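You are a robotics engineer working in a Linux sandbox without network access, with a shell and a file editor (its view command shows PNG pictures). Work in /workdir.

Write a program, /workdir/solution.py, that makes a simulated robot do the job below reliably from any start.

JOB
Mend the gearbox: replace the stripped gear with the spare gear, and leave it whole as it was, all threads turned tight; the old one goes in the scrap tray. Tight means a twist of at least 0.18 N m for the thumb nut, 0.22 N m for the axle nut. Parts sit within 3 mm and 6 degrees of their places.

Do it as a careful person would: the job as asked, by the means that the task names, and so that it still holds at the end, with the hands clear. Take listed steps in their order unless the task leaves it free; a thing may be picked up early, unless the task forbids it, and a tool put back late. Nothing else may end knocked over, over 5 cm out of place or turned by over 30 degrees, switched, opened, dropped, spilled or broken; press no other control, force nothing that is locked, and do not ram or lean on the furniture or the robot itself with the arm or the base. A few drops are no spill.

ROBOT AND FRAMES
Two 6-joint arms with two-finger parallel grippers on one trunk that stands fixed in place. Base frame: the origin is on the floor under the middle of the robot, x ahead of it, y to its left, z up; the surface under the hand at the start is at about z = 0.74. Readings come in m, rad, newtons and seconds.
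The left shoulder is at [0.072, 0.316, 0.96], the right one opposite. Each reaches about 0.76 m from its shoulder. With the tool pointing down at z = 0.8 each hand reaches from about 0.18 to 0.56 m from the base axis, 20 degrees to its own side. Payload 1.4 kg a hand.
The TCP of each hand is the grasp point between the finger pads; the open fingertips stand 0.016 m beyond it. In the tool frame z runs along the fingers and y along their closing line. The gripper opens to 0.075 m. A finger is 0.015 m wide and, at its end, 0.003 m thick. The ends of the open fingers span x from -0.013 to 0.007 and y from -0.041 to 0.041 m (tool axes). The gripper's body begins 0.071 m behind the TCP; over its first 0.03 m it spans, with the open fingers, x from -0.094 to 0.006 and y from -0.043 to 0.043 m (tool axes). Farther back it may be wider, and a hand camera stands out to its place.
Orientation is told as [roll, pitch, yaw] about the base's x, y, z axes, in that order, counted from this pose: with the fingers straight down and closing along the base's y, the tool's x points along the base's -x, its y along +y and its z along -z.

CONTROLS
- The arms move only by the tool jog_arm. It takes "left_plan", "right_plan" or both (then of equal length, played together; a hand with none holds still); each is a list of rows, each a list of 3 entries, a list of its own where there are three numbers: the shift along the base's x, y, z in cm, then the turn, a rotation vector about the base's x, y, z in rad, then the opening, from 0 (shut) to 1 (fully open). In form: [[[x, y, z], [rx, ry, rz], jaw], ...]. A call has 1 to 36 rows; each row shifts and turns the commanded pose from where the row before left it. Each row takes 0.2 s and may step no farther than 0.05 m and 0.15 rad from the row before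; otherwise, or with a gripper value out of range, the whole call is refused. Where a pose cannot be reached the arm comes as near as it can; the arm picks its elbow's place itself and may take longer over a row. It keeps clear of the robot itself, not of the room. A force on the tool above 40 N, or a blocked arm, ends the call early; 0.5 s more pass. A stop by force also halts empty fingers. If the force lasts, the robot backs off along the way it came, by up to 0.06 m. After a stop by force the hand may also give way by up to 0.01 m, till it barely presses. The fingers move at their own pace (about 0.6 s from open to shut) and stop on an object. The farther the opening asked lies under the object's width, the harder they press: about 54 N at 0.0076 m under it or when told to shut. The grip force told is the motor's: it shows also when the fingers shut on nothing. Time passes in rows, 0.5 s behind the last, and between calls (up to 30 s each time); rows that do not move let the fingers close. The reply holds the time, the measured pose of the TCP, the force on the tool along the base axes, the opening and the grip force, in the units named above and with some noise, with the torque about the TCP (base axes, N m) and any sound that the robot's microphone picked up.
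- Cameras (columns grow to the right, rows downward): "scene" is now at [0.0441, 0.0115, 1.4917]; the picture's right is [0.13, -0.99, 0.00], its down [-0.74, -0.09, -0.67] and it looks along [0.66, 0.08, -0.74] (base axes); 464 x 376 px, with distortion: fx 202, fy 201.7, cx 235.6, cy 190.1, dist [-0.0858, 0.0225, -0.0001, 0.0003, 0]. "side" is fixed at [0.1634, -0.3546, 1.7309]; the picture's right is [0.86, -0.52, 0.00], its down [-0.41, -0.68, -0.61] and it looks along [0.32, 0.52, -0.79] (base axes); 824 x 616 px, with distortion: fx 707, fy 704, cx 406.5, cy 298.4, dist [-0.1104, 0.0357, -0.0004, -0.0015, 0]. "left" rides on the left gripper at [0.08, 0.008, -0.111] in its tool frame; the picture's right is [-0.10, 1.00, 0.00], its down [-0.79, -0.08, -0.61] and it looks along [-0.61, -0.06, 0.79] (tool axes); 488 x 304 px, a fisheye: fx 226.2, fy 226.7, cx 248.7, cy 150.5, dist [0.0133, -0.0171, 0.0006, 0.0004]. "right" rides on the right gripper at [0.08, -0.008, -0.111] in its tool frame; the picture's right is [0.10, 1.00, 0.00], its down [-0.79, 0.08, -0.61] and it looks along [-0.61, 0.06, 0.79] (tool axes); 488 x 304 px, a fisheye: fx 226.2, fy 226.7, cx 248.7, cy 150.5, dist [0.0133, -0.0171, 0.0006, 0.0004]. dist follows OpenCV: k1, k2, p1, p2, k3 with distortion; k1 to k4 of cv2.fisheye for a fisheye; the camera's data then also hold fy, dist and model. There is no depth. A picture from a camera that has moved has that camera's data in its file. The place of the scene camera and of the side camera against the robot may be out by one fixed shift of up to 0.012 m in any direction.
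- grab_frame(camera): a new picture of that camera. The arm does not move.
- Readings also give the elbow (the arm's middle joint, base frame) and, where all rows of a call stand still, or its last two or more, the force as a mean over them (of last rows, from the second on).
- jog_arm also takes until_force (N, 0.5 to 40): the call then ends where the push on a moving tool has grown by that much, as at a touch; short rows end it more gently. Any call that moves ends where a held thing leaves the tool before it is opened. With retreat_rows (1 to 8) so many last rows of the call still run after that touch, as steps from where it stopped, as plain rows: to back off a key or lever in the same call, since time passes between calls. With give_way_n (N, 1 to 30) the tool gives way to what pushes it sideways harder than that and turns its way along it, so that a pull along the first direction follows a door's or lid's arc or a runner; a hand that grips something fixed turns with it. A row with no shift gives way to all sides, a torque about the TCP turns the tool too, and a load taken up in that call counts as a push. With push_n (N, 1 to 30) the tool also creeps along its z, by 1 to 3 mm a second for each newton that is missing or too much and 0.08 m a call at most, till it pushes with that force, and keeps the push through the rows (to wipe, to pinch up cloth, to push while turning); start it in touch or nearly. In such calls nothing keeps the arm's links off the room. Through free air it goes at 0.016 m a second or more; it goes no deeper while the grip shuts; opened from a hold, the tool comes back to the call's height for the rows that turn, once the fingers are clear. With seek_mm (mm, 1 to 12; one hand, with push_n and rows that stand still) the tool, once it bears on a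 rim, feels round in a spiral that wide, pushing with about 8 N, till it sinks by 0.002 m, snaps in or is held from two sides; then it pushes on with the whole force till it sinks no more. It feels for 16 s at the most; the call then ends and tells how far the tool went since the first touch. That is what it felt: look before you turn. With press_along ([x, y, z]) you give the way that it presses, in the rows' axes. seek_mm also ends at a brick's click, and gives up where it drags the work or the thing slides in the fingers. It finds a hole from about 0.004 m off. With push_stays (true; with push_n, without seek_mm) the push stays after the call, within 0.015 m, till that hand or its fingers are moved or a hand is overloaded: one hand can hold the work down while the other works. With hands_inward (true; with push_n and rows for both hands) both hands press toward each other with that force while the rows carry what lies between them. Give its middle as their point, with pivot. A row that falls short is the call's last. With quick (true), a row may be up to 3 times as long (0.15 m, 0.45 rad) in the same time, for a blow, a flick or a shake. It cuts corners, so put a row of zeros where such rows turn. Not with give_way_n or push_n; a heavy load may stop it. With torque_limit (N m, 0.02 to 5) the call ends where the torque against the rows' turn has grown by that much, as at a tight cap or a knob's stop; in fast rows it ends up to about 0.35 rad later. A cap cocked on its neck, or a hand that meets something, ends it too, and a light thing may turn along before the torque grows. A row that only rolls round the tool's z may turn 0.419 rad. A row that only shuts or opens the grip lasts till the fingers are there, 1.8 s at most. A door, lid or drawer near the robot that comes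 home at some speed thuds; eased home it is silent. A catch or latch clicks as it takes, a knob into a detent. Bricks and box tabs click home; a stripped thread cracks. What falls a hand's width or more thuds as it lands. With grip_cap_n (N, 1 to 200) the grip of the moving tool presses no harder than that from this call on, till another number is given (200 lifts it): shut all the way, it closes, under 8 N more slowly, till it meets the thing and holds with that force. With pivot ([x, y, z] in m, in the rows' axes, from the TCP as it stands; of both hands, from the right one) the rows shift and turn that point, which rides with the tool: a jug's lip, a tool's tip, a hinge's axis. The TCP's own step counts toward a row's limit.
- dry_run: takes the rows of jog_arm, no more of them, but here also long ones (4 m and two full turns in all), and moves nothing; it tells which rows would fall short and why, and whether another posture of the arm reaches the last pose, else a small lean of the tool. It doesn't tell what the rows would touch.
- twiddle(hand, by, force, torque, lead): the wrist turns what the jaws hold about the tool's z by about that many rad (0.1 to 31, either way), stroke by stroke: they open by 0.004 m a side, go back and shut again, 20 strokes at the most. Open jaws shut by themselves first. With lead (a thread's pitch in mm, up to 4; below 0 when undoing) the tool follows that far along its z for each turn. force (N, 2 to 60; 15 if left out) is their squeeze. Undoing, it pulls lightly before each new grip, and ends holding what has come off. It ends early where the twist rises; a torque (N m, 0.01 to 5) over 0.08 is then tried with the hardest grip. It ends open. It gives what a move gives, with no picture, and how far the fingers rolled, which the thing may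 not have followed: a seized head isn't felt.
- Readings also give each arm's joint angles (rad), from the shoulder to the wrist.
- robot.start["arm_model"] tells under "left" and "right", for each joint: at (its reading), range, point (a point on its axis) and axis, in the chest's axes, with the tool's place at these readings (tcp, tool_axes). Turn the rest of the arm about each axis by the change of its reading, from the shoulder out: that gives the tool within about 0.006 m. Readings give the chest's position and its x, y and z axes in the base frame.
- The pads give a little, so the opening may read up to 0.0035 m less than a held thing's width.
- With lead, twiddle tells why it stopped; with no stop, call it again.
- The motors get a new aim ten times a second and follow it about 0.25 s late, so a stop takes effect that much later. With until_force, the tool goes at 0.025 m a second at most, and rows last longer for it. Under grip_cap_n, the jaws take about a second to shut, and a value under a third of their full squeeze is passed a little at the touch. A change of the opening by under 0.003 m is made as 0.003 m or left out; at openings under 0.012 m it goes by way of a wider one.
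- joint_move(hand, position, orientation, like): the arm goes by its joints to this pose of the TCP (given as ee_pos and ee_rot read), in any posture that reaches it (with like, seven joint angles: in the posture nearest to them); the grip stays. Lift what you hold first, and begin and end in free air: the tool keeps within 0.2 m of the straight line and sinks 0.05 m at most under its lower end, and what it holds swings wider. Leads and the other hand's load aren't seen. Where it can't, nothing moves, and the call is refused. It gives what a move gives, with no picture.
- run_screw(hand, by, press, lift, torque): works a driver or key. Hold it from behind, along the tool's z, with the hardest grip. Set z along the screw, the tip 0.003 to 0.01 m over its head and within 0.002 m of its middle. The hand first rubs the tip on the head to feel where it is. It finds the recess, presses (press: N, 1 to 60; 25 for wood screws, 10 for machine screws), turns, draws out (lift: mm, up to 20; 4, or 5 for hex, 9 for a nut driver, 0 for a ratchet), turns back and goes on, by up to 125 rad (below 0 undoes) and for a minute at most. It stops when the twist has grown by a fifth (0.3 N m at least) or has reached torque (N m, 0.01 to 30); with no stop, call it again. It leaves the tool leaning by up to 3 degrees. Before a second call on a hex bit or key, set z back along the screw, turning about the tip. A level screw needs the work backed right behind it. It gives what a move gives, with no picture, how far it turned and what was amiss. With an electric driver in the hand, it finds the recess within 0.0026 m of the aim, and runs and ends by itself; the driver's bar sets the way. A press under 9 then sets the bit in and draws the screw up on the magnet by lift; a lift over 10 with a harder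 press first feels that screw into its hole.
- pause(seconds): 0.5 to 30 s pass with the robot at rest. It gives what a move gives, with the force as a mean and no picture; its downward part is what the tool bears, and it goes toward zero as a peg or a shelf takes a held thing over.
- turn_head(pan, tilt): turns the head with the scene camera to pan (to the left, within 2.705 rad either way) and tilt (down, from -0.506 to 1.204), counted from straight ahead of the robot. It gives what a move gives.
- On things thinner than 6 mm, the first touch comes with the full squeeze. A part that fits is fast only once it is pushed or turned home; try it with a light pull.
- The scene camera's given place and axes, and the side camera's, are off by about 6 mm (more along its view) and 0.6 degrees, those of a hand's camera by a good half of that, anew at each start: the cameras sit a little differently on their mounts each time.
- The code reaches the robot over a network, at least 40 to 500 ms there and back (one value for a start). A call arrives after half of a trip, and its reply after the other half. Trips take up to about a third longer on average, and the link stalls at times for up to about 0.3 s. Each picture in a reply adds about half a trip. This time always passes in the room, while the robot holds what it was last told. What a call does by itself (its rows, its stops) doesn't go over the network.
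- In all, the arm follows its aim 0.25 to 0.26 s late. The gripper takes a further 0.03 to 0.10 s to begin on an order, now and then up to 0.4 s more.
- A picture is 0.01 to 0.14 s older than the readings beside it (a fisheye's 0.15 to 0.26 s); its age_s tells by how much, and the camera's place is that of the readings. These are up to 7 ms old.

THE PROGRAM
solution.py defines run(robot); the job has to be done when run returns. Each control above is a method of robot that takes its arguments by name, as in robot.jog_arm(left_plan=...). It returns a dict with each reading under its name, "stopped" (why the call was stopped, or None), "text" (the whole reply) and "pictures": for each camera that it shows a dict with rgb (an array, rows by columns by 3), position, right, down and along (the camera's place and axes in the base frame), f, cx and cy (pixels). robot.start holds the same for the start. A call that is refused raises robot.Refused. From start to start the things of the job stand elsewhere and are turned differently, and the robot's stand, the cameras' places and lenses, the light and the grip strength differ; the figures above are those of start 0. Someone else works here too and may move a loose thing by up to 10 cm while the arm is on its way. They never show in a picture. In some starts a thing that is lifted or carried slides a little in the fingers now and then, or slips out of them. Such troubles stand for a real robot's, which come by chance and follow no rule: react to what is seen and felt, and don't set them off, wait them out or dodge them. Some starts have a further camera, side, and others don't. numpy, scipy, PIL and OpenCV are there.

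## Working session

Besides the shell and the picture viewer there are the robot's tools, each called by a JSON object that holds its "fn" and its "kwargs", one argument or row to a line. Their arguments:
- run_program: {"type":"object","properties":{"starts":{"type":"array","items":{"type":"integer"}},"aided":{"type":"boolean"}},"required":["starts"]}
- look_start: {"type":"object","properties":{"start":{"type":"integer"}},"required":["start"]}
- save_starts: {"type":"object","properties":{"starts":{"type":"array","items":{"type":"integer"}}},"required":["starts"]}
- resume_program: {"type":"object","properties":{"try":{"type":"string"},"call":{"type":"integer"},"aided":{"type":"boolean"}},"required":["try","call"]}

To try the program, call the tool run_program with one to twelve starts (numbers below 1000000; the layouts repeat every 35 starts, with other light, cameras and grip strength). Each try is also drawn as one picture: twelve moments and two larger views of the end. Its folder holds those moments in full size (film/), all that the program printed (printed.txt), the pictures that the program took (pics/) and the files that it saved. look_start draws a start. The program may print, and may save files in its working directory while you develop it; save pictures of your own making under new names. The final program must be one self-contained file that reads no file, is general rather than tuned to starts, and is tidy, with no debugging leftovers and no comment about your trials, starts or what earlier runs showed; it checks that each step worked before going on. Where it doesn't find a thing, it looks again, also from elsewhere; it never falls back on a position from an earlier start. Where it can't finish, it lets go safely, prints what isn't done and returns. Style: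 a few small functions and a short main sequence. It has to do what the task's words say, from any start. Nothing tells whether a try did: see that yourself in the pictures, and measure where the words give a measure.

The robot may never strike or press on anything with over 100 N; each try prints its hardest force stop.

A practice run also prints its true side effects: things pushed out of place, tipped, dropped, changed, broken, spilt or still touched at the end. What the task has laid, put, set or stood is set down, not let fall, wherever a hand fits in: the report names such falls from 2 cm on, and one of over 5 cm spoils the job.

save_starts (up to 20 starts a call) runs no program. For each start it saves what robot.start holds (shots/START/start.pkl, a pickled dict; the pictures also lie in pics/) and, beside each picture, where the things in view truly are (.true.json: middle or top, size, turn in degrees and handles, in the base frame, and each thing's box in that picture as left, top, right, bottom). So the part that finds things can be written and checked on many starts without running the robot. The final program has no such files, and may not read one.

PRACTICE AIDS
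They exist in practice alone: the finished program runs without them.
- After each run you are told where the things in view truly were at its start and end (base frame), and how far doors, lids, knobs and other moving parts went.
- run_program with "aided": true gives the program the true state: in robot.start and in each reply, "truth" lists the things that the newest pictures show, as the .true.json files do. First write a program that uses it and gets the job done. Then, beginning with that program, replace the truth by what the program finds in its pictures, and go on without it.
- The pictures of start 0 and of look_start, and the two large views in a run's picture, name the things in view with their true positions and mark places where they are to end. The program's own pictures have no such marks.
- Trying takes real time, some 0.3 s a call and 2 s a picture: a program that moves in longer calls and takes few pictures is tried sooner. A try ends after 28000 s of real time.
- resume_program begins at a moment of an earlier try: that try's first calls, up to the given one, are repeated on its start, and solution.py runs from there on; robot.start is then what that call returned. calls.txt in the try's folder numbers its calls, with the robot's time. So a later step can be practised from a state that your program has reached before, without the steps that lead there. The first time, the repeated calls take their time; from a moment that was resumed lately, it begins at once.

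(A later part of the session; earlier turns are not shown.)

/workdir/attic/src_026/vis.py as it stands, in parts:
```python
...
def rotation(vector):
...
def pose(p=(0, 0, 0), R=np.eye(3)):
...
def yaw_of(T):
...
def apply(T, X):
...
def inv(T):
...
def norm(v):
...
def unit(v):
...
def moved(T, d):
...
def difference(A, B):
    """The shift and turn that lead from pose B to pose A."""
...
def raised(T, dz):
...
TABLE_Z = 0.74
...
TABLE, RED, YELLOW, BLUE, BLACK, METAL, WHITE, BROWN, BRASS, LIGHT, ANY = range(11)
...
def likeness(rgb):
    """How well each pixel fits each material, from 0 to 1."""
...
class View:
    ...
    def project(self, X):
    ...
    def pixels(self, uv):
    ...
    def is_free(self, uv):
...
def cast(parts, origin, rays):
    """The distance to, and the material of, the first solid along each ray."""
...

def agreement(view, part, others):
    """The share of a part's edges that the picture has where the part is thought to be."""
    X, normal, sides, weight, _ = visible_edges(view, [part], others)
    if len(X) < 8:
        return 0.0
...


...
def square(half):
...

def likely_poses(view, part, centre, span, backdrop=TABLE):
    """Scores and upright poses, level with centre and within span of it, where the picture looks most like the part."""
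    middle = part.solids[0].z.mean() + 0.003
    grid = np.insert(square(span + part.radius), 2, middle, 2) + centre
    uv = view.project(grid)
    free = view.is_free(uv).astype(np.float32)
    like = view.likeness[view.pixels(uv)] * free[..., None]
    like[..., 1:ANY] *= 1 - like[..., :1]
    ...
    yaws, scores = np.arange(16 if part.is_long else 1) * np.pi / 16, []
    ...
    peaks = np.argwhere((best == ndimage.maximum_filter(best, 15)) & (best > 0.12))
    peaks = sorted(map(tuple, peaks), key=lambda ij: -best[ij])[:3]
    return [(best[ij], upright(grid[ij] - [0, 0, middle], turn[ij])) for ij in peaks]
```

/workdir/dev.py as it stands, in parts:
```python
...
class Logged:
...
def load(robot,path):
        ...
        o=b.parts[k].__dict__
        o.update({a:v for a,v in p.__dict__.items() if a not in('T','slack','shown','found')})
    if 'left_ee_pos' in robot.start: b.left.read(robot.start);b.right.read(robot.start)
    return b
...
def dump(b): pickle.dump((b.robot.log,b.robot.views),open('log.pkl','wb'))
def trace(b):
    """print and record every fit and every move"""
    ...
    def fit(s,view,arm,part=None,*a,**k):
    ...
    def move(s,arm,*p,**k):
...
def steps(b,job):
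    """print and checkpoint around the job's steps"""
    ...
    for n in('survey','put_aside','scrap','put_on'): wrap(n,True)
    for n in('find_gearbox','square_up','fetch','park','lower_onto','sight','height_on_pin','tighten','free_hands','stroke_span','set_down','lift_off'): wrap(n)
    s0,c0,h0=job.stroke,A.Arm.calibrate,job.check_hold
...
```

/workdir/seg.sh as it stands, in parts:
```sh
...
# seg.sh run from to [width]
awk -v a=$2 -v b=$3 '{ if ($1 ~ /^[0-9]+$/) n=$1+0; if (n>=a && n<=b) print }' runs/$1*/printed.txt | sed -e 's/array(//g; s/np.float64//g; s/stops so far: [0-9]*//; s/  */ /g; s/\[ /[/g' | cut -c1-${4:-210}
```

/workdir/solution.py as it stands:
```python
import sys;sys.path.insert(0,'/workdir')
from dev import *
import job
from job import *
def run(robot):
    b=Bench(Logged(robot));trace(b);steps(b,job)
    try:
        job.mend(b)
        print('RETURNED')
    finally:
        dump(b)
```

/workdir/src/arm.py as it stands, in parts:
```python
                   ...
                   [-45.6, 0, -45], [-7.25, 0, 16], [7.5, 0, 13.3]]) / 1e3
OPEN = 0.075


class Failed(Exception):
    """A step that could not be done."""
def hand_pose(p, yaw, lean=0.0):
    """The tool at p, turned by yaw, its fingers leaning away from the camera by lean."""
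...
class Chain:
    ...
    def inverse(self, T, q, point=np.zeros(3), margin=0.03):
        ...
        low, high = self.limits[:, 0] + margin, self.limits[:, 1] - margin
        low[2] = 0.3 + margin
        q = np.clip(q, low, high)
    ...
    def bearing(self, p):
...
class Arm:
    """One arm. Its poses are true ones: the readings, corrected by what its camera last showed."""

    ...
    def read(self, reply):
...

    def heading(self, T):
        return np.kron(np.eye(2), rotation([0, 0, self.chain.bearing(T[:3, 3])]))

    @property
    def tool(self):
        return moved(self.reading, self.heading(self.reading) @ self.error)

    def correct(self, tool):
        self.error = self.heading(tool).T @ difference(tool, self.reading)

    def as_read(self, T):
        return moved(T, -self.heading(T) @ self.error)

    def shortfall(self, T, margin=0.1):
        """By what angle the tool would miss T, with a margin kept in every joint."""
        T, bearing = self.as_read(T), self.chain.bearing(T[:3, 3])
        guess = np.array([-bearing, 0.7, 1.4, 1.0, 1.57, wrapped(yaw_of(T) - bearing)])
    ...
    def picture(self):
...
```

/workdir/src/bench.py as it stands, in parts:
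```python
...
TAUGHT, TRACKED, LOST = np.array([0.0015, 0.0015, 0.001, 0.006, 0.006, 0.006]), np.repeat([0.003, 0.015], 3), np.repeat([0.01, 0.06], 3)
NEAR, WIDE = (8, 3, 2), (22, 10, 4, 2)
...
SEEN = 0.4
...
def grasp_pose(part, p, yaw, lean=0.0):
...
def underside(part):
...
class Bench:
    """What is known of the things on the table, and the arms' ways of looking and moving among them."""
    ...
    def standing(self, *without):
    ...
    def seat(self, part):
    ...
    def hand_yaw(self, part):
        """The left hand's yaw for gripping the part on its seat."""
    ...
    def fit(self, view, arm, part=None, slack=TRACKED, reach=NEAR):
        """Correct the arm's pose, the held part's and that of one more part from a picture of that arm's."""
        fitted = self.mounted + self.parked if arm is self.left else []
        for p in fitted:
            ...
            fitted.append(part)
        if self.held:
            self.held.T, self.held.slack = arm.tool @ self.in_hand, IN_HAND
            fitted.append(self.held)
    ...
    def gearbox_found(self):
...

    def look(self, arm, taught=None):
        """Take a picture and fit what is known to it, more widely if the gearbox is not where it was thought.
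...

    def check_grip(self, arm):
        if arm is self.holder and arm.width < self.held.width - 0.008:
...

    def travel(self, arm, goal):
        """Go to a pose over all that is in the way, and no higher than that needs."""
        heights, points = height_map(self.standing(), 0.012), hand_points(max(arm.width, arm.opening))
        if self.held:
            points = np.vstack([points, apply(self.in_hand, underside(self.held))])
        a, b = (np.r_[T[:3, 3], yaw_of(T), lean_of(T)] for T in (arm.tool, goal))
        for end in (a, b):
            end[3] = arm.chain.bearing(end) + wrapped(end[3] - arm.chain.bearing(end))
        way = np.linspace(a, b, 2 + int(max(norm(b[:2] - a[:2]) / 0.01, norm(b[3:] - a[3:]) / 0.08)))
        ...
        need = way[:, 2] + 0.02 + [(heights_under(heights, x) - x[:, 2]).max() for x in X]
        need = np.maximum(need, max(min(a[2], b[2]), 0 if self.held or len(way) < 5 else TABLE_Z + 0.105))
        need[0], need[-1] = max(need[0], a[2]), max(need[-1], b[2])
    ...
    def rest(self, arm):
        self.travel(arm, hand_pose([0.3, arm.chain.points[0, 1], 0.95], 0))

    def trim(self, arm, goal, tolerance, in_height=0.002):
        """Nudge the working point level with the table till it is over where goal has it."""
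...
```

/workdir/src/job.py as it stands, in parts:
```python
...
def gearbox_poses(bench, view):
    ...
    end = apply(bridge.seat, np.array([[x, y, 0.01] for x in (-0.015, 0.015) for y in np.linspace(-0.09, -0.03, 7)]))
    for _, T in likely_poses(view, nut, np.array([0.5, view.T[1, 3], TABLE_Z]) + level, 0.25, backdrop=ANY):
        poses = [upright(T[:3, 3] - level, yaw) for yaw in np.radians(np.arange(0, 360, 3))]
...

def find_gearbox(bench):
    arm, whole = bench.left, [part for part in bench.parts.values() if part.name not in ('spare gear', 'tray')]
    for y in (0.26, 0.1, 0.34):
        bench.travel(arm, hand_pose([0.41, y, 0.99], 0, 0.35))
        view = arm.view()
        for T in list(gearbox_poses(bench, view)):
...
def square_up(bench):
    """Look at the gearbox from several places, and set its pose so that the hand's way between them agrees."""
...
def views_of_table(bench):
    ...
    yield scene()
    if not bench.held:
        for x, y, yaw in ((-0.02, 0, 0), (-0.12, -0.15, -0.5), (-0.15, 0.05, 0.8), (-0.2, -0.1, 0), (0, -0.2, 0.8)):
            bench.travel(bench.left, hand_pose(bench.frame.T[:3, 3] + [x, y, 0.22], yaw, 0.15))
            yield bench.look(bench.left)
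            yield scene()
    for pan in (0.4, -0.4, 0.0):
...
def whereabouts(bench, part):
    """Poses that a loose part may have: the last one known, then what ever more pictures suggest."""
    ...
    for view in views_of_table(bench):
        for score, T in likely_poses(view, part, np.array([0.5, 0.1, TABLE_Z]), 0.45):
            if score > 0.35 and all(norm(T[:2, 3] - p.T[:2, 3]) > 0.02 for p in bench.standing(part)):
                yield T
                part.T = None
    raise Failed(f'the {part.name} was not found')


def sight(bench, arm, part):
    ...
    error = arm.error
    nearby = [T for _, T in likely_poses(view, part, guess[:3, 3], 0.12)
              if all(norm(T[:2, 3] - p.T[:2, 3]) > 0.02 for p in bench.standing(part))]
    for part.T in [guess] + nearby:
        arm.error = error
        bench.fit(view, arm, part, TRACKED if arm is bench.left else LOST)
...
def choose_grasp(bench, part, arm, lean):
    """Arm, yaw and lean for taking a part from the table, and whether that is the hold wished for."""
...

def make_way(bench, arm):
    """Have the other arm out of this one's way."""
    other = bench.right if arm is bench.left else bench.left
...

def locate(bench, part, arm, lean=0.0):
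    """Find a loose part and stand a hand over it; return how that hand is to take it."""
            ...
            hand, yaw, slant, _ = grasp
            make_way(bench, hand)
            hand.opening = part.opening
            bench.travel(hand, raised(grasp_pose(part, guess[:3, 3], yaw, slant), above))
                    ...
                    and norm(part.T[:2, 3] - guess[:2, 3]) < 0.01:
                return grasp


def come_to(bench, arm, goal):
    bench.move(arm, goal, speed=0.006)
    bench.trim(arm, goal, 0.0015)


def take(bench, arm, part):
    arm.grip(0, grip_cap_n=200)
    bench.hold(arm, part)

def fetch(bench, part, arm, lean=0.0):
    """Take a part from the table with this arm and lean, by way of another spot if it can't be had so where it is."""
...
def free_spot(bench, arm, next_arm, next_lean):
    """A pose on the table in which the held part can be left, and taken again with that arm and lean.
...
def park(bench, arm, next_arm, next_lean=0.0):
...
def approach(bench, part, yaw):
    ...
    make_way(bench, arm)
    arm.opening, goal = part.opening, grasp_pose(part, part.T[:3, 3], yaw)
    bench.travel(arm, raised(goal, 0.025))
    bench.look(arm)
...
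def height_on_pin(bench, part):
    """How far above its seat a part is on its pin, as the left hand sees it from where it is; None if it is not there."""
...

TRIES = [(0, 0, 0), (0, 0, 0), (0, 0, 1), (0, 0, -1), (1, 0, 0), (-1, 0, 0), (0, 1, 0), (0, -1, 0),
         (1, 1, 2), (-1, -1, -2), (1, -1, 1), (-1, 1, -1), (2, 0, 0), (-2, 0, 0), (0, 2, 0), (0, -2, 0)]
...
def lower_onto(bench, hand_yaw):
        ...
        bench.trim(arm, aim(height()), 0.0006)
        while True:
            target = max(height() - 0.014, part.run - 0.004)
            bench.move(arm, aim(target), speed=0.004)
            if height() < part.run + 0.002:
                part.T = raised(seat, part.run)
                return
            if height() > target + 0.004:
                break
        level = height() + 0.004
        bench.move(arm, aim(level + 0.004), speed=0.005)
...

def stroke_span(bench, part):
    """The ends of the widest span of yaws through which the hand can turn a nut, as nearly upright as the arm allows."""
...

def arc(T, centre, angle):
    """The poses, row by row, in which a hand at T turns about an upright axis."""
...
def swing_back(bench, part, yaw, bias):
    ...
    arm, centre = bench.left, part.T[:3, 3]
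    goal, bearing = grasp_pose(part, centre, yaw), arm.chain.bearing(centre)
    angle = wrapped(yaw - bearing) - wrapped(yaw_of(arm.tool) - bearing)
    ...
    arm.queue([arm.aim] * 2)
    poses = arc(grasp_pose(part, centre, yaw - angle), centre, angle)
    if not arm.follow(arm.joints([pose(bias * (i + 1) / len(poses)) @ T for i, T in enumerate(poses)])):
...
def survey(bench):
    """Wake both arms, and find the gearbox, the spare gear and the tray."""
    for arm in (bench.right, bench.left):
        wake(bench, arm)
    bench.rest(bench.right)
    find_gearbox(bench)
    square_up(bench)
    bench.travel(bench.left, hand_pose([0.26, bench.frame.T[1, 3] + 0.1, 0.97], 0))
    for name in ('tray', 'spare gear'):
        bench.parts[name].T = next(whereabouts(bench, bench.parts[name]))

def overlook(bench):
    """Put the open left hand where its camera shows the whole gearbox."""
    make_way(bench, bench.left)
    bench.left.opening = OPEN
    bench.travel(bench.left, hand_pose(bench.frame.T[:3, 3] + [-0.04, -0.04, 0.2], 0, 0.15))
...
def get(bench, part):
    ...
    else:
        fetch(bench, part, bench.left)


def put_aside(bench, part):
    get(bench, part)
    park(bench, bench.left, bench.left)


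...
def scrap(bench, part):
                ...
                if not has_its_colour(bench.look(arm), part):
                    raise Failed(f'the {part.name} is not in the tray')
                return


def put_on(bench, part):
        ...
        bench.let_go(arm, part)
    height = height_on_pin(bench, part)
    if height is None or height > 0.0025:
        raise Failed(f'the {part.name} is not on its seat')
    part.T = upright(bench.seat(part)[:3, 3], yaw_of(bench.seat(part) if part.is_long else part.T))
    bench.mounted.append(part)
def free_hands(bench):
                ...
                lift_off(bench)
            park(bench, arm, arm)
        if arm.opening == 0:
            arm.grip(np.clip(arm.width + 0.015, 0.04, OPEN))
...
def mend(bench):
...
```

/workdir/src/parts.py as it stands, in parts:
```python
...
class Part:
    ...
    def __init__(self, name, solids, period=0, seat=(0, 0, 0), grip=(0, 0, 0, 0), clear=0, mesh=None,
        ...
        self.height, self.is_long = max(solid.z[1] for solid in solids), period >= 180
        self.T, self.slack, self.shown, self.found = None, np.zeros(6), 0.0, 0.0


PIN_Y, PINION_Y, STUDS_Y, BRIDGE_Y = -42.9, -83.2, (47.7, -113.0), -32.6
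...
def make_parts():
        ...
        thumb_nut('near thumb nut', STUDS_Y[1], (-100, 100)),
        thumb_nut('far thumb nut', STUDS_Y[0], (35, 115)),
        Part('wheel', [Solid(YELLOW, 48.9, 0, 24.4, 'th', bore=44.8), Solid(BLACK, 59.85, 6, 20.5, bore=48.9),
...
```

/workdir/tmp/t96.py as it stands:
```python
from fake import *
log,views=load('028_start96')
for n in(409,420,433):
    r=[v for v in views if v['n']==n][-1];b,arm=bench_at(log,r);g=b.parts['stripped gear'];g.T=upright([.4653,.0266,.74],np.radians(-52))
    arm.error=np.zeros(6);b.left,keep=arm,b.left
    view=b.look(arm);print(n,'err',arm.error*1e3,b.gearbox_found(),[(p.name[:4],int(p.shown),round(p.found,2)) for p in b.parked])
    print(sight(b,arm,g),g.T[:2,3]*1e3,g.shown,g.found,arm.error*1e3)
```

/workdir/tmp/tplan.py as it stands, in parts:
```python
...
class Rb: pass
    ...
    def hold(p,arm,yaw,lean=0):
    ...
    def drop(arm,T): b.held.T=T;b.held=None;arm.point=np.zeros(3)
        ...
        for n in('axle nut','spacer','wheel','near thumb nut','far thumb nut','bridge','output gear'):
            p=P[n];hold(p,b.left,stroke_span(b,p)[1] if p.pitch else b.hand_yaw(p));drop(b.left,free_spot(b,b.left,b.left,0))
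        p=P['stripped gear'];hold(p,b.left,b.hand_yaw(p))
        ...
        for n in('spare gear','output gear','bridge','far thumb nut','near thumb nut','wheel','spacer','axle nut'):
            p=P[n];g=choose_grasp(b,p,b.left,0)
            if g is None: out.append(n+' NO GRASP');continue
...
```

```bash
cd /workdir && cat runs/028*/printed.txt | grep " fit l" | python3 -c "
import sys,re,collections
H=collections.defaultdict(list)
for l in sys.stdin:
    m=re.search(r'box ([0-9.]+|None) ?([a-z ]*)',l)
    if m[1]!='None': H[m[2].strip()+(' held' if ' hand ' in l else '')].append(float(m[1]))
for k,v in H.items():
    v=sorted(v);print(k,len(v),[x for x in v if x<.6][:60])
"
```

```text
 1191 [0.18, 0.21, 0.27, 0.28, 0.31, 0.31, 0.4, 0.41, 0.43, 0.45, 0.49, 0.51, 0.52, 0.53, 0.54, 0.54, 0.55, 0.55, 0.55, 0.56, 0.57, 0.57, 0.57, 0.57, 0.58, 0.58, 0.58, 0.58, 0.58, 0.58, 0.58, 0.58, 0.58, 0.58, 0.58, 0.58, 0.58, 0.58, 0.59, 0.59, 0.59, 0.59, 0.59, 0.59, 0.59, 0.59, 0.59, 0.59, 0.59, 0.59, 0.59, 0.59, 0.59, 0.59, 0.59, 0.59, 0.59, 0.59, 0.59, 0.59]
axle nut held 18 [0.29, 0.52, 0.55, 0.55, 0.56, 0.59]
spacer held 20 [0.19, 0.24, 0.54]
wheel held 16 [0.54, 0.55, 0.55, 0.56, 0.57, 0.57, 0.57, 0.58, 0.58, 0.59]
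near thumb nut held 28 [0.5]
far thumb nut held 17 [0.04, 0.53, 0.55, 0.58, 0.59]
bridge held 14 [0.26, 0.5, 0.52, 0.53, 0.54, 0.56, 0.58, 0.59]
output gear held 41 [0.37, 0.46, 0.57, 0.59, 0.59]
stripped gear held 6 [0.1, 0.41]
spare gear 18 [0.48, 0.48, 0.54, 0.54, 0.54, 0.54]
spare gear held 16 [0.41, 0.48]
output gear 12 [0.51, 0.51]
bridge 14 [0.59, 0.59]
far thumb nut 16 [0.55, 0.55, 0.55, 0.55]
near thumb nut 8 []
wheel 10 [0.59]
spacer 10 [0.54, 0.54, 0.57, 0.57]
axle nut 10 []
```

```bash
cd /workdir && cp -r src attic/src_028 && python3 - <<'E'
import re
def sub(f,a,b,n=1):
    s=open(f).read();assert s.count(a)==n,(f,a,s.count(a));open(f,'w').write(s.replace(a,b))
# --- arm: error about the wrist, elbow margin
A='src/arm.py'
sub(A,"OPEN = 0.075\n","WRIST = pose([-0.044, 0, -0.185])  # in the tool's frame\nOPEN = 0.075\n")
sub(A,"low[2] = 0.3 + margin","low[2] = 0.3 + 2.5 * margin  # a straight elbow spoils the force readings")
sub(A,'''    def heading(self, T):
        return np.kron(np.eye(2), rotation([0, 0, self.chain.bearing(T[:3, 3])]))

    @property
    def tool(self):
        return moved(self.reading, self.heading(self.reading) @ self.error)

    def correct(self, tool):
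        self.error = self.heading(tool).T @ difference(tool, self.reading)

    def as_read(self, T):
        return moved(T, -self.heading(T) @ self.error)
''','''    def heading(self, T):
        return np.kron(np.eye(2), rotation([0, 0, self.chain.bearing((T @ WRIST)[:3, 3])]))

    def offset(self, T, error):
        return moved(T @ WRIST, self.heading(T) @ error) @ inv(WRIST)

    @property
    def tool(self):
        return self.offset(self.reading, self.error)

    def correct(self, tool):
        self.error = self.heading(self.reading).T @ difference(tool @ WRIST, self.reading @ WRIST)

    def as_read(self, T):
        return self.offset(T, -self.error)
''')
sub(A,'''    """One arm. Its poses are true ones: the readings, corrected by what its camera last showed."""''',
'''    """One arm. Its poses are true ones: the readings, corrected by the error of the wrist that its camera last showed."""''')
# --- vis: swivel, occlusion
V='src/vis.py'
sub(V,'''def agreement(view''','''def swivelled(view, parts):
    """The camera's pose, panned and tilted to where the parts best cover their own colours in the picture."""
    eye, rays = view.T[:3, 3], view.rays(np.argwhere(view.free[::4, ::4])[:, ::-1] * 4.0)
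    material = cast(parts, eye, rays)[1]
    rays, material = rays[material != TABLE], material[material != TABLE]
    evidence = view.likeness * (1 - view.likeness[..., :1])
    turns = [rotation(view.T[:3, :2] @ angles) for angles in product(np.linspace(-0.14, 0.14, 29), repeat=2)]
    R = max(turns, key=lambda R: evidence[(*view.pixels(view.project(eye + rays @ R)), material)].sum())
    return pose(eye, R @ view.T[:3, :3])


def agreement(view''')
sub(V,'''def likely_poses(view, part, centre, span, backdrop=TABLE):
    """Scores and upright poses, level with centre and within span of it, where the picture looks most like the part."""
    middle = part.solids[0].z.mean() + 0.003
    grid = np.insert(square(span + part.radius), 2, middle, 2) + centre
    uv = view.project(grid)
    free = view.is_free(uv).astype(np.float32)
''','''def likely_poses(view, part, centre, span, others, backdrop=TABLE):
    """Scores and upright poses, level with centre and within span of it, where the picture looks most like the part."""
    middle, eye = part.solids[0].z.mean() + 0.003, view.T[:3, 3]
    grid = np.insert(square(span + part.radius), 2, middle, 2) + centre
    uv, hidden = view.project(grid), np.isfinite(cast(others, eye, unit(grid - eye).reshape(-1, 3))[0])
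    free = (view.is_free(uv) & ~hidden.reshape(grid.shape[:2])).astype(np.float32)
''')
sub(V,'''    peaks = sorted(map(tuple, peaks), key=lambda ij: -best[ij])[:3]
''','''    peaks = [tuple(ij) for ij in peaks if all(norm(grid[tuple(ij)][:2] - p.T[:2, 3]) > 0.02 for p in others)]
    peaks = sorted(peaks, key=lambda ij: -best[ij])[:3]
''')
# --- parts
P='src/parts.py'
sub(P,"(35, 115)","(40, 115)")
sub(P,"        self.T, self.slack, self.shown, self.found = None, np.zeros(6), 0.0, 0.0\n","        self.T, self.slack, self.shown, self.found = None, np.zeros(6), 0.0, 0.0\n        self.lean, self.span = 0.0, None\n")
# --- bench
B='src/bench.py'
sub(B,"fitted = self.mounted + self.parked if arm is self.left else []","fitted = self.mounted + self.parked")
s=open(B).read();a=s.index("    def look(self");b=s.index("    def check_grip")
s=s[:a]+'''    def belief(self, arm):
        return arm.error, self.in_hand, {part: part.T for part in self.standing()}

    def believe(self, arm, belief):
        arm.error, self.in_hand, poses = belief
        for part, T in poses.items():
            part.T = T

    def look(self, arm, taught=None):
        """Take a picture and fit what is known to it, ever more widely if the gearbox is not where it was thought.

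        taught is the arm's error at an earlier visit to this place, where it had a better view."""
        arm.error, usual = (arm.error, TRACKED) if taught is None else (taught, TAUGHT)
        view, before = arm.view(), self.belief(arm)
        best, to_beat = before, SEEN
        for attempt, (slack, reach) in enumerate(((usual, NEAR), (LOST, WIDE), (LOST, NEAR))):
            if attempt == 2:
                arm.correct(swivelled(view, self.standing()) @ inv(arm.mount))
            self.fit(view, arm, None, slack, reach)
            found = self.gearbox_found() or float(attempt == 0)
            if found > to_beat:
                best, to_beat = self.belief(arm), found + 0.08
            self.believe(arm, best if to_beat > 0.6 or attempt == 2 else before)
            view.T = arm.tool @ arm.mount
            if to_beat > 0.6:
                break
        return view

'''+s[b:]
open(B,'w').write(s)
sub(B,'''    def travel(self, arm, goal):
        """Go to a pose over all that is in the way, and no higher than that needs."""
''','''    def travel(self, arm, goal):
        """Go to a pose, with the other arm at rest."""
        self.rest(self.right if arm is self.left else self.left)
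        self.carry(arm, goal)

    def carry(self, arm, goal):
        """Go to a pose over all that is in the way, and no higher than that needs."""
''')
sub(B,'''        self.travel(arm, hand_pose([0.3, arm.chain.points[0, 1], 0.95], 0))
''','''        goal = hand_pose([0.3, arm.chain.points[0, 1], 0.95], 0)
        if norm((goal - arm.tool)[:3, 3]) > 0.03:
            self.carry(arm, goal)
''')
sub(B,'''        if self.held:
            points = np.vstack([points, apply(self.in_hand, underside(self.held))])''','''        if arm is self.holder:
            points = np.vstack([points, apply(self.in_hand, underside(self.held))])''')
# --- job
J='src/job.py'
sub(J,"0.25, backdrop=ANY)","0.25, [], ANY)")
sub(J,'''    if not bench.held:
        for x, y, yaw in ((-0.02, 0, 0), (-0.12, -0.15, -0.5), (-0.15, 0.05, 0.8), (-0.2, -0.1, 0), (0, -0.2, 0.8)):
''','''    if not bench.held:
        bench.left.opening = OPEN
        for x, y, yaw in ((-0.02, 0, 0), (0.03, -0.08, 1.5), (-0.12, -0.15, -0.5), (-0.2, -0.1, 0), (-0.15, 0.05, 0.8),
                          (0.03, 0.08, -1.5)):
''')
sub(J,'''        for score, T in likely_poses(view, part, np.array([0.5, 0.1, TABLE_Z]), 0.45):
            if score > 0.35 and all(norm(T[:2, 3] - p.T[:2, 3]) > 0.02 for p in bench.standing(part)):
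                yield T
                part.T = None
    raise Failed(f'the {part.name} was not found')
''','''        for score, T in likely_poses(view, part, np.array([0.5, 0.1, TABLE_Z]), 0.45, bench.standing()):
            if score > 0.35:
                yield T
                part.T = None
''')
sub(J,'''    nearby = [T for _, T in likely_poses(view, part, guess[:3, 3], 0.12)
              if all(norm(T[:2, 3] - p.T[:2, 3]) > 0.02 for p in bench.standing(part))]
    for part.T in [guess] + nearby:
''','''    for part.T in [guess] + [T for _, T in likely_poses(view, part, guess[:3, 3], 0.12, bench.standing(part))]:
''')
s=open(J).read();a=s.index("def make_way");b=s.index("def locate");open(J,'w').write(s[:a]+s[b:])
sub(J,"            make_way(bench, hand)\n","")
sub(J,"    make_way(bench, arm)\n","")
sub(J,"    make_way(bench, bench.left)\n","")
sub(J,'''                return grasp


def come_to(bench, arm, goal):
    bench.move(arm, goal, speed=0.006)
    bench.trim(arm, goal, 0.0015)
''','''                return grasp
    raise Failed(f'the {part.name} was not found')


def come_to(bench, arm, goal):
    bench.move(arm, goal, speed=0.006)
    bench.trim(arm, goal, 0.0015)
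    if arm.tool[2, 3] > goal[2, 3] + 0.006:
        bench.move(arm, raised(arm.tool, 0.02), speed=0.01)
        raise Failed('something is in the way of the fingers')
''')
sub(J,"grasp_pose(part, part.T[:3, 3], yaw)\n","grasp_pose(part, part.T[:3, 3], yaw, part.lean)\n")
sub(J,'''        while True:
            target = max(height() - 0.014, part.run - 0.004)
            bench.move(arm, aim(target), speed=0.004)
            if height() < part.run + 0.002:
                part.T = raised(seat, part.run)
                return
            if height() > target + 0.004:
                break
''','''        target = height()
        while part.run + 0.001 < height() < target + 0.004:
            target = max(height() - 0.014, part.run - 0.004)
            bench.move(arm, aim(target), speed=0.004)
        if height() < (part.run + 0.002 if part.pitch else 0.004):
            part.T = raised(seat, part.run)
            return
''')
s=open(J).read();a=s.index("def stroke_span");b=s.index("def arc(")
open(J,'w').write(s[:a]+'''def plan_strokes(bench, part):
    """Choose the hand's lean at a nut, and the widest span of yaws through which it can turn it so.

    At the least of these leans the wrist stands right over the nut, and the arm's long links keep still."""
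    top = bench.seat(part)[:3, 3] + [0, 0, part.run]
    yaws = yaw_of(bench.frame.T) + np.radians(np.arange(part.sweep[0], part.sweep[1] + 1, 5))
    for lean in np.radians([10, 15, 20, 25]):
        spans, count = ndimage.label([bench.left.shortfall(grasp_pose(part, top, yaw, lean)) < 0.005 for yaw in yaws])
        span = max((yaws[spans == k + 1] for k in range(count)), key=len, default=[])
        if len(span) > len(yaws) / 2:
            part.lean, part.span = lean, (span[0], span[-1])
            return
    raise Failed(f'the {part.name} is out of reach')


'''+s[b:])
sub(J,"goal, bearing = grasp_pose(part, centre, yaw), arm","goal, bearing = grasp_pose(part, centre, yaw, part.lean), arm")
sub(J,"poses = arc(grasp_pose(part, centre, yaw - angle), centre, angle)","poses = arc(grasp_pose(part, centre, yaw - angle, part.lean), centre, angle)")
sub(J,"stroke_span(bench, part)","part.span",2)
sub(J,'''    bench.rest(bench.right)
    find_gearbox(bench)
    square_up(bench)
''','''    find_gearbox(bench)
    square_up(bench)
    for name in ('axle nut', 'near thumb nut', 'far thumb nut'):
        plan_strokes(bench, bench.parts[name])
''')
sub(J,"next(whereabouts(bench, bench.parts[name]))","next(whereabouts(bench, bench.parts[name]), None)")
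sub(J,"        fetch(bench, part, bench.left)\n","        fetch(bench, part, bench.left, part.lean)\n")
sub(J,"    park(bench, bench.left, bench.left)\n","    park(bench, bench.left, bench.left, part.lean)\n")
sub(J,"            park(bench, arm, arm)\n","            park(bench, arm, arm, bench.held.lean)\n")
sub(J,'''is not in the tray')
                return
''','''is not in the tray')
                return
    raise Failed('the scrap tray was not found')
''')
sub(J,'''    height = height_on_pin(bench, part)
    if height is None or height > 0.0025:
        raise Failed(f'the {part.name} is not on its seat')
''','''    if not is_seated(bench, part):
        overlook(bench)
        if not is_seated(bench, part):
            raise Failed(f'the {part.name} is not on its seat')
''')
sub(J,'''TRIES = [''','''def is_seated(bench, part):
    height = height_on_pin(bench, part)
    return height is not None and height < 0.0025


TRIES = [''')
sub(J,'''    for arm in (bench.right, bench.left):
        bench.rest(arm)
''','''    for arm in sorted((bench.left, bench.right), key=lambda arm: -arm.tool[2, 3]):
        bench.rest(arm)
''')
sub('dev.py',"'stroke_span','set_down'","'set_down'")
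sub('dev.py',"if a not in('T','slack','shown','found')","if a not in('T','slack','shown','found','lean','span')")
E
cat > tmp/harness_full.py <<'E'
import sys;sys.path.insert(0,'/workdir')
from dev import *
import job
from job import *
def run(robot):
    out,sys.stdout=sys.stdout,open('trace.txt','w',buffering=1)
    b=Bench(Logged(robot));trace(b);steps(b,job)
    try:
        job.mend(b)
    finally:
        dump(b);sys.stdout=out
        for l in open('trace.txt'):
            if l.startswith(('Trouble','Not done')): print(l[:110].strip())
E
sed -i 's#runs/$1\*/printed.txt#$(ls runs/$1*/trace.txt runs/$1*/printed.txt 2>/dev/null | tail -1)#' seg.sh; cat seg.sh
cd tmp && python3 - <<'E'
s=open('t96.py').read().replace(";b.left,keep=arm,b.left","")
open('t96.py','w').write(s)
s=open('tplan.py').read()
s=s.replace("p=P[n];hold(p,b.left,stroke_span(b,p)[1] if p.pitch else b.hand_yaw(p));drop(b.left,free_spot(b,b.left,b.left,0))","p=P[n];p.pitch and plan_strokes(b,p);p.pitch and out.append('%d:%d..%d'%tuple(map(D,(p.lean,*p.span))));hold(p,b.left,p.span[1] if p.pitch else b.hand_yaw(p),p.lean);drop(b.left,free_spot(b,b.left,b.left,p.lean))").replace("choose_grasp(b,p,b.left,0)","choose_grasp(b,p,b.left,p.lean)")
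open('tplan.py','w').write(s)
E
python3 t96.py
```

```text
#!/bin/bash
# seg.sh run from to [width]
awk -v a=$2 -v b=$3 '{ if ($1 ~ /^[0-9]+$/) n=$1+0; if (n>=a && n<=b) print }' $(ls runs/$1*/trace.txt runs/$1*/printed.txt 2>/dev/null | tail -1) | sed -e 's/array(//g; s/np.float64//g; s/stops so far: [0-9]*//; s/  */ /g; s/\[ /[/g' | cut -c1-${4:-210}
409 err [-14.8  11.4   5.8   1.6 -64.9 -34.4] 0.4934174979000531 [('outp', 90, np.float64(0.61)), ('brid', 228, np.float64(0.89)), ('near', 30, np.float64(0.73)), ('far ', 16, np.float64(0.23)), ('whee', 123, np.float64(0.28)), ('spac', 33, np.float64(0.8)), ('axle', 31, np.float64(0.54))]
True [464.8  30. ] 97.77744459035577 0.6075619560402082 [-14.3  11.4   5.9   1.7 -64.4 -33.3]
420 err [-13.6  12.7   5.3   2.9 -75.1 -32. ] 0.42158932891972034 [('outp', 27, np.float64(0.45)), ('brid', 108, np.float64(0.89)), ('near', 35, np.float64(0.73)), ('far ', 21, np.float64(0.5)), ('whee', 129, np.float64(0.32)), ('spac', 37, np.float64(0.81)), ('axle', 32, np.float64(0.63))]
True [465.2  29.5] 99.95427800347929 0.5753771435461217 [-13.1  12.9   5.5   2.5 -74.3 -32.1]
433 err [-13.4  11.6   5.3   3.4 -74.7 -34.9] 0.42744556651730437 [('outp', 44, np.float64(0.56)), ('brid', 117, np.float64(0.89)), ('near', 36, np.float64(0.75)), ('far ', 21, np.float64(0.67)), ('whee', 130, np.float64(0.31)), ('spac', 38, np.float64(0.82)), ('axle', 32, np.float64(0.61))]
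True [465.3  29.5] 99.46635424207804 0.5713369170019751 [-12.9  11.9   5.6   2.6 -73.9 -34.8]
```

```bash
cd /workdir && (python3 tmp/tplan.py $(seq 0 2 34) > tmp/p0.txt & python3 tmp/tplan.py $(seq 1 2 34) > tmp/p1.txt; wait); cat tmp/p0.txt tmp/p1.txt | sort -n
```

```text
0 [0.507 0.35 ] 3s 10:-105..115 10:-100..100 10:40..115 tray right -88 lean 0 [0.46 0.06] spare gear relay left 36 lean 42 [0.3  0.16]
1 [0.457 0.35 ] 1s 10:-105..115 10:-100..100 10:40..115 tray right 2 lean 30 [0.46 0.08]
2 [0.457 0.35 ] 1s 10:-105..115 10:-100..100 10:40..115 tray right 7 lean 42 [0.46 0.08] spare gear relay left 0 lean 30 [0.42 0.1 ]
3 [0.457 0.4  ] 1s 10:-95..115 10:-100..100 10:40..115 tray right 20 lean 42 [0.46 0.08]
4 [0.507 0.25 ] 1s 10:-115..105 10:-100..90 10:40..110 tray right 1 lean 30 [0.44 0.06] spare gear relay left 0 lean 42 [0.44 0.06]
5 [0.457 0.35 ] 1s 10:-105..115 10:-100..100 10:40..115 tray left -16 lean 42 [0.3  0.56]
6 [0.457 0.25 ] 1s 10:-115..105 10:-100..90 10:40..110 tray left -22 lean 30 [ 0.36 -0.04]
7 [0.457 0.35 ] 1s 10:-105..115 10:-100..100 10:40..115 tray left -33 lean 42 [0.4  0.52]
8 [0.507 0.25 ] 1s 10:-115..105 10:-100..90 10:40..110 tray right 2 lean 30 [0.44 0.06] spare gear relay left 36 lean 42 [0.44 0.06]
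9 [0.507 0.15 ] 2s 10:-115..80 15:-100..50 10:40..100 tray left -31 lean 42 [ 0.28 -0.04] spare gear relay left -36 lean 42 [0.48 0.36]
10 [0.457 0.35 ] 1s 10:-105..115 10:-100..100 10:40..115 tray left -25 lean 42 [0.4  0.52] spare gear relay left 0 lean 30 [0.42 0.1 ]
11 [0.507 0.25 ] 1s 10:-115..105 10:-100..90 10:40..110 tray left -38 lean 42 [0.3  0.26]
12 [0.457 0.3  ] 1s 10:-110..110 10:-100..95 10:40..115 tray right 28 lean 42 [0.46 0.08] spare gear relay left 0 lean 30 [0.48 0.1 ]
13 [0.507 0.25 ] 1s 10:-115..105 10:-100..90 10:40..110 tray left -36 lean 42 [0.44 0.06] spare gear relay left 0 lean 30 [0.44 0.06]
14 [0.457 0.3  ] 1s 10:-110..110 10:-100..95 10:40..115 tray right 86 lean 30 [0.46 0.08] spare gear relay left 36 lean 42 [0.48 0.08]
15 [0.457 0.25 ] 1s 10:-115..105 10:-100..90 10:40..110 tray right 84 lean 0 [0.46 0.04] spare gear relay left 0 lean 30 [0.48 0.04]
16 [0.507 0.3  ] 2s 10:-110..110 10:-100..95 10:40..115 tray right -86 lean 0 [0.44 0.08] spare gear relay left -36 lean 30 [0.48 0.08]
17 [0.457 0.25 ] 1s 10:-115..105 10:-100..90 10:40..110 tray right 89 lean 0 [0.46 0.04]
18 [0.507 0.35 ] 1s 10:-105..115 10:-100..100 10:40..115 tray right 3 lean 42 [0.48 0.08] spare gear relay left 0 lean 30 [0.48 0.08]
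19 [0.457 0.3  ] 1s 10:-110..110 10:-100..95 10:40..115 tray left -66 lean 42 [0.46 0.1 ] spare gear relay left 0 lean 30 [0.48 0.1 ]
20 [0.507 0.3  ] 1s 10:-110..110 10:-100..95 10:40..115 tray right 22 lean 42 [0.48 0.08]
21 [0.457 0.35 ] 1s 10:-105..115 10:-100..100 10:40..115 tray left -10 lean 42 [0.4  0.52] spare gear relay left 0 lean 30 [0.42 0.1 ]
22 [0.507 0.3  ] 2s 10:-110..110 10:-100..95 10:40..115 tray left -41 lean 42 [0.48 0.1 ] spare gear relay left 36 lean 42 [0.48 0.08]
23 [0.507 0.25 ] 1s 10:-115..105 10:-100..90 10:40..110 tray right 11 lean 42 [0.44 0.06] spare gear relay left 0 lean 30 [0.44 0.06]
24 [0.507 0.25 ] 2s 10:-115..105 10:-100..90 10:40..110 tray right 60 lean 0 [0.44 0.06] spare gear relay left 0 lean 30 [0.44 0.06]
25 [0.457 0.35 ] 1s 10:-105..115 10:-100..100 10:40..115 tray left -37 lean 30 [0.4  0.52] spare gear relay left 0 lean 30 [0.4  0.52]
26 [0.507 0.25 ] 1s 10:-115..105 10:-100..90 10:40..110 tray right -4 lean 52 [0.44 0.06] spare gear relay left 36 lean 42 [0.44 0.06]
27 [0.507 0.25 ] 1s 10:-115..105 10:-100..90 10:40..110 tray right -85 lean 30 [0.48 0.04]
28 [0.507 0.25 ] 1s 10:-115..105 10:-100..90 10:40..110 tray right -1 lean 30 [0.44 0.06] spare gear relay left 0 lean 30 [0.44 0.06]
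29 [0.507 0.25 ] 2s 10:-115..105 10:-100..90 10:40..110 tray right -1 lean 0 [0.44 0.06] spare gear relay left 0 lean 30 [0.44 0.06]
30 [0.457 0.3  ] 1s 10:-110..110 10:-100..95 10:40..115 tray left -41 lean 42 [0.36 0.08]
31 [0.457 0.35 ] 1s 10:-105..115 10:-100..100 10:40..115 tray left 14 lean 42 [0.4  0.52]
32 [0.507 0.3  ] 1s 10:-110..110 10:-100..95 10:40..115 tray right 0 lean 30 [0.48 0.06]
33 [0.457 0.3  ] 1s 10:-110..110 10:-100..95 10:40..115 tray right 21 lean 42 [0.46 0.08] spare gear relay left 0 lean 30 [0.48 0.1 ]
34 [0.457 0.3  ] 1s 10:-110..110 10:-100..95 10:40..115 tray right -85 lean 30 [0.46 0.08] spare gear relay left 0 lean 30 [0.48 0.1 ]
```

```bash
cd /workdir && sed -i 's/0 if self.held or len(way) < 5 else/0 if arm is self.holder or len(way) < 5 else/' src/bench.py && cp tmp/harness_full.py solution.py
```

```text
(no output)
```

{"fn": "run_program", "kwargs": {
  "starts": [44,96,103,73,105,74],
  "aided": true
}}

```text
start 44: the program ran to its end; ended at 960 s after 374 calls; force stops 0; side effects: none; picture: runs/029_start44/film.png
truly, at the start (base frame, m): spare gear middle [0.685, 0.093, 0.754], turned 82.0 degrees; output gear middle [0.507, 0.15, 0.827], turned -90.0 degrees; drive wheel middle [0.507, 0.15, 0.854], turned -90.0 degrees; bearing bridge middle [0.507, 0.117, 0.809], turned -90.0 degrees; spacer middle [0.507, 0.15, 0.877], turned -90.0 degrees; thumb nut middle [0.507, 0.198, 0.821], turned -90.0 degrees; thumb nut middle [0.507, 0.037, 0.821], turned -90.0 degrees; axle nut middle [0.507, 0.15, 0.891], turned -90.0 degrees; stripped gear middle [0.507, 0.107, 0.786], turned -90.0 degrees; scrap tray top [0.491, -0.151, 0.744], turned -175.0 degrees; scrap tray middle [0.491, -0.151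, 0.754], turned -175.0 degrees
truly, at the end (base frame, m): spare gear middle [0.685, 0.093, 0.754], turned 82.0 degrees; output gear middle [0.507, 0.15, 0.827], turned -92.0 degrees; drive wheel middle [0.507, 0.149, 0.854], turned -92.0 degrees; bearing bridge middle [0.507, 0.117, 0.809], turned -90.0 degrees; spacer middle [0.46, 0.14, 0.744], turned 69.0 degrees; thumb nut middle [0.507, 0.198, 0.821], turned -90.0 degrees; thumb nut middle [0.507, 0.037, 0.821], turned -90.0 degrees; axle nut middle [0.38, 0.186, 0.749], turned -51.0 degrees; stripped gear middle [0.507, 0.107, 0.786], turned -90.0 degrees; scrap tray top [0.491, -0.151, 0.744], turned -175.0 degrees; scrap tray middle [0.491, -0.151, 0.754], turned -175.0 degrees
Trouble: the spacer left the fingers.
Trouble: the spacer was not found.
Trouble: the spacer was not found.
Trouble: the spacer was not found.
Trouble: the spacer was not found.
Not done: g the spacer
Not done: g the wheel
Not done: g the near thumb nut
Not done: g the far thumb nut
Not done: g the bridge
Not done: g the output gear
Not done: g the stripped gear
Not done: g the spare gear
Not done: g the output gear
Not done: g the bridge
Not done: g the far thumb nut
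Not done: g the near thumb nut
Not done: g the wheel
Not done: g the spacer
Not done: g the axle nut

start 96: the program ran to its end; ended at 2899 s after 1324 calls; force stops 0; side effects: none; picture: runs/029_start96/film.png
truly, at the start (base frame, m): spare gear middle [0.617, 0.124, 0.754], turned 61.0 degrees; output gear middle [0.507, 0.25, 0.827], turned -90.0 degrees; drive wheel middle [0.507, 0.25, 0.854], turned -90.0 degrees; bearing bridge middle [0.507, 0.217, 0.809], turned -90.0 degrees; spacer middle [0.507, 0.25, 0.877], turned -90.0 degrees; thumb nut middle [0.507, 0.298, 0.821], turned -90.0 degrees; thumb nut middle [0.507, 0.137, 0.821], turned -90.0 degrees; axle nut middle [0.507, 0.25, 0.891], turned -90.0 degrees; stripped gear middle [0.507, 0.207, 0.786], turned -90.0 degrees; scrap tray top [0.722, -0.186, 0.744], turned -76.0 degrees; scrap tray middle [0.722, -0.186, 0.754], turned -76.0 degrees; leaflet middle [0.828, 0.192, 0.873], turned -99.0 degrees
truly, at the end (base frame, m): spare gear middle [0.507, 0.207, 0.786], turned 91.0 degrees; output gear middle [0.507, 0.25, 0.827], turned -93.0 degrees; drive wheel middle [0.508, 0.25, 0.854], turned -93.0 degrees; bearing bridge middle [0.507, 0.218, 0.809], turned -90.0 degrees; spacer middle [0.507, 0.25, 0.877], turned -104.0 degrees; thumb nut middle [0.507, 0.298, 0.821], turned -29.0 degrees; thumb nut middle [0.507, 0.137, 0.821], turned 11.0 degrees; axle nut middle [0.507, 0.25, 0.891], turned 86.0 degrees; stripped gear middle [0.71, -0.184, 0.758], turned -124.0 degrees; scrap tray top [0.722, -0.186, 0.744], turned -76.0 degrees
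Trouble: the spare gear does not go on.
Trouble: the near thumb nut does not go on.

start 103: the program ran to its end; ended at 1312 s after 595 calls; force stops 0; side effects: none; picture: runs/029_start103/film.png
truly, at the start (base frame, m): spare gear middle [0.544, 0.337, 0.754], turned 65.0 degrees; output gear middle [0.457, 0.3, 0.827], turned -90.0 degrees; drive wheel middle [0.457, 0.3, 0.854], turned -90.0 degrees; bearing bridge middle [0.457, 0.267, 0.809], turned -90.0 degrees; spacer middle [0.457, 0.3, 0.877], turned -90.0 degrees; thumb nut middle [0.457, 0.348, 0.821], turned -90.0 degrees; thumb nut middle [0.457, 0.187, 0.821], turned -90.0 degrees; axle nut middle [0.457, 0.3, 0.891], turned -90.0 degrees; stripped gear middle [0.457, 0.257, 0.786], turned -90.0 degrees; scrap tray top [0.668, -0.217, 0.744], turned -87.0 degrees; scrap tray middle [0.668, -0.217, 0.754], turned -87.0 degrees; leaflet middle [0.779, 0.17, 0.873], turned -99.0 degrees
truly, at the end (base frame, m): spare gear middle [0.544, 0.337, 0.754], turned 65.0 degrees; output gear middle [0.279, 0.184, 0.779], turned 151.0 degrees; drive wheel middle [0.382, 0.461, 0.758], turned -2.0 degrees; bearing bridge middle [0.462, 0.103, 0.745], turned 2.0 degrees; spacer middle [0.336, 0.339, 0.744], turned -85.0 degrees; thumb nut middle [0.276, 0.341, 0.747], turned 144.0 degrees; thumb nut middle [0.359, 0.182, 0.747], turned -176.0 degrees; axle nut middle [0.338, 0.244, 0.749], turned 168.0 degrees; stripped gear middle [0.222, 0.085, 0.754], turned -62.0 degrees; scrap tray top [0.668, -0.217, 0.744], turned -87.0 degrees; scrap tray middle [0.668, -0.217, 0.754], turned -87.0 degrees
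Trouble: the stripped gear was not found.
Trouble: the stripped gear was not found.
Trouble: the stripped gear was not found.
Trouble: the stripped gear was not found.
Trouble: the stripped gear was not found.
Not done: g the stripped gear
Not done: g the spare gear
Not done: g the output gear
Not done: g the bridge
Not done: g the far thumb nut
Not done: g the near thumb nut
Not done: g the wheel
Not done: g the spacer
Not done: g the axle nut

start 73: the program ran to its end; ended at 2487 s after 1056 calls; force stops 0; side effects: none; picture: runs/029_start73/film.png
truly, at the start (base frame, m): spare gear middle [0.459, 0.18, 0.754], turned -82.0 degrees; output gear middle [0.457, 0.4, 0.827], turned -90.0 degrees; drive wheel middle [0.457, 0.4, 0.854], turned -90.0 degrees; bearing bridge middle [0.457, 0.367, 0.809], turned -90.0 degrees; spacer middle [0.457, 0.4, 0.877], turned -90.0 degrees; thumb nut middle [0.457, 0.287, 0.821], turned -90.0 degrees; axle nut middle [0.457, 0.4, 0.891], turned -90.0 degrees; stripped gear middle [0.457, 0.357, 0.786], turned -90.0 degrees; scrap tray top [0.589, -0.101, 0.744], turned -124.0 degrees; scrap tray middle [0.589, -0.101, 0.754], turned -124.0 degrees
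truly, at the end (base frame, m): spare gear middle [0.457, 0.357, 0.786], turned -91.0 degrees; output gear middle [0.457, 0.4, 0.827], turned -90.0 degrees; drive wheel middle [0.457, 0.399, 0.854], turned -91.0 degrees; bearing bridge middle [0.457, 0.367, 0.809], turned -90.0 degrees; spacer middle [0.457, 0.4, 0.877], turned -15.0 degrees; thumb nut middle [0.457, 0.287, 0.821], turned -96.0 degrees; axle nut middle [0.457, 0.4, 0.891], turned -130.0 degrees; stripped gear middle [0.597, -0.099, 0.758], turned 164.0 degrees; scrap tray top [0.589, -0.101, 0.744], turned -124.0 degrees; scrap tray middle [0.589, -0.101, 0.754], turned -124.0 degrees
Trouble: the scrap tray was not found.

start 105: the program ran to its end; ended at 2445 s after 983 calls; force stops 0; side effects: none; picture: runs/029_start105/film.png
truly, at the start (base frame, m): spare gear middle [0.614, 0.213, 0.754], turned -5.0 degrees; output gear middle [0.507, 0.35, 0.827], turned -90.0 degrees; drive wheel middle [0.507, 0.35, 0.854], turned -90.0 degrees; bearing bridge middle [0.507, 0.317, 0.809], turned -90.0 degrees; spacer middle [0.507, 0.35, 0.877], turned -90.0 degrees; thumb nut middle [0.507, 0.237, 0.821], turned -90.0 degrees; axle nut middle [0.507, 0.35, 0.891], turned -90.0 degrees; stripped gear middle [0.507, 0.307, 0.786], turned -90.0 degrees; scrap tray top [0.54, -0.203, 0.744], turned -88.0 degrees; scrap tray middle [0.54, -0.203, 0.754], turned -88.0 degrees
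truly, at the end (base frame, m): spare gear middle [0.507, 0.307, 0.786], turned -92.0 degrees; output gear middle [0.507, 0.35, 0.827], turned -90.0 degrees; drive wheel middle [0.507, 0.35, 0.854], turned -90.0 degrees; bearing bridge middle [0.507, 0.318, 0.809], turned -90.0 degrees; spacer middle [0.507, 0.349, 0.877], turned -76.0 degrees; thumb nut middle [0.507, 0.237, 0.821], turned -73.0 degrees; axle nut middle [0.507, 0.35, 0.891], turned 89.0 degrees; stripped gear middle [0.543, -0.202, 0.758], turned -19.0 degrees; scrap tray top [0.54, -0.203, 0.744], turned -88.0 degrees; scrap tray middle [0.54, -0.203, 0.754], turned -88.0 degrees

start 74: the program ran to its end; ended at 2623 s after 1069 calls; force stops 0; side effects: none; picture: runs/029_start74/film.png
truly, at the start (base frame, m): spare gear middle [0.633, 0.081, 0.754], turned -140.0 degrees; output gear middle [0.507, 0.25, 0.827], turned -90.0 degrees; drive wheel middle [0.507, 0.25, 0.854], turned -90.0 degrees; bearing bridge middle [0.507, 0.217, 0.809], turned -90.0 degrees; spacer middle [0.507, 0.25, 0.877], turned -90.0 degrees; thumb nut middle [0.507, 0.298, 0.821], turned -90.0 degrees; thumb nut middle [0.507, 0.137, 0.821], turned -90.0 degrees; axle nut middle [0.507, 0.25, 0.891], turned -90.0 degrees; stripped gear middle [0.507, 0.207, 0.786], turned -90.0 degrees; scrap tray top [0.625, -0.177, 0.744], turned -107.0 degrees; scrap tray middle [0.625, -0.177, 0.754], turned -107.0 degrees
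truly, at the end (base frame, m): spare gear middle [0.507, 0.207, 0.786], turned -162.0 degrees; output gear middle [0.507, 0.25, 0.827], turned -88.0 degrees; drive wheel middle [0.507, 0.25, 0.854], turned -88.0 degrees; bearing bridge middle [0.507, 0.218, 0.809], turned -90.0 degrees; spacer middle [0.508, 0.25, 0.877], turned -62.0 degrees; thumb nut middle [0.507, 0.298, 0.821], turned -92.0 degrees; thumb nut middle [0.507, 0.137, 0.821], turned 79.0 degrees; axle nut middle [0.507, 0.25, 0.891], turned 2.0 degrees; stripped gear middle [0.629, -0.173, 0.758], turned -77.0 degrees; scrap tray top [0.625, -0.177, 0.744], turned -107.0 degrees; scrap tray middle [0.625, -0.177, 0.754], turned -107.0 degrees
Trouble: the output gear left the fingers.
Trouble: the wheel does not go on.
```

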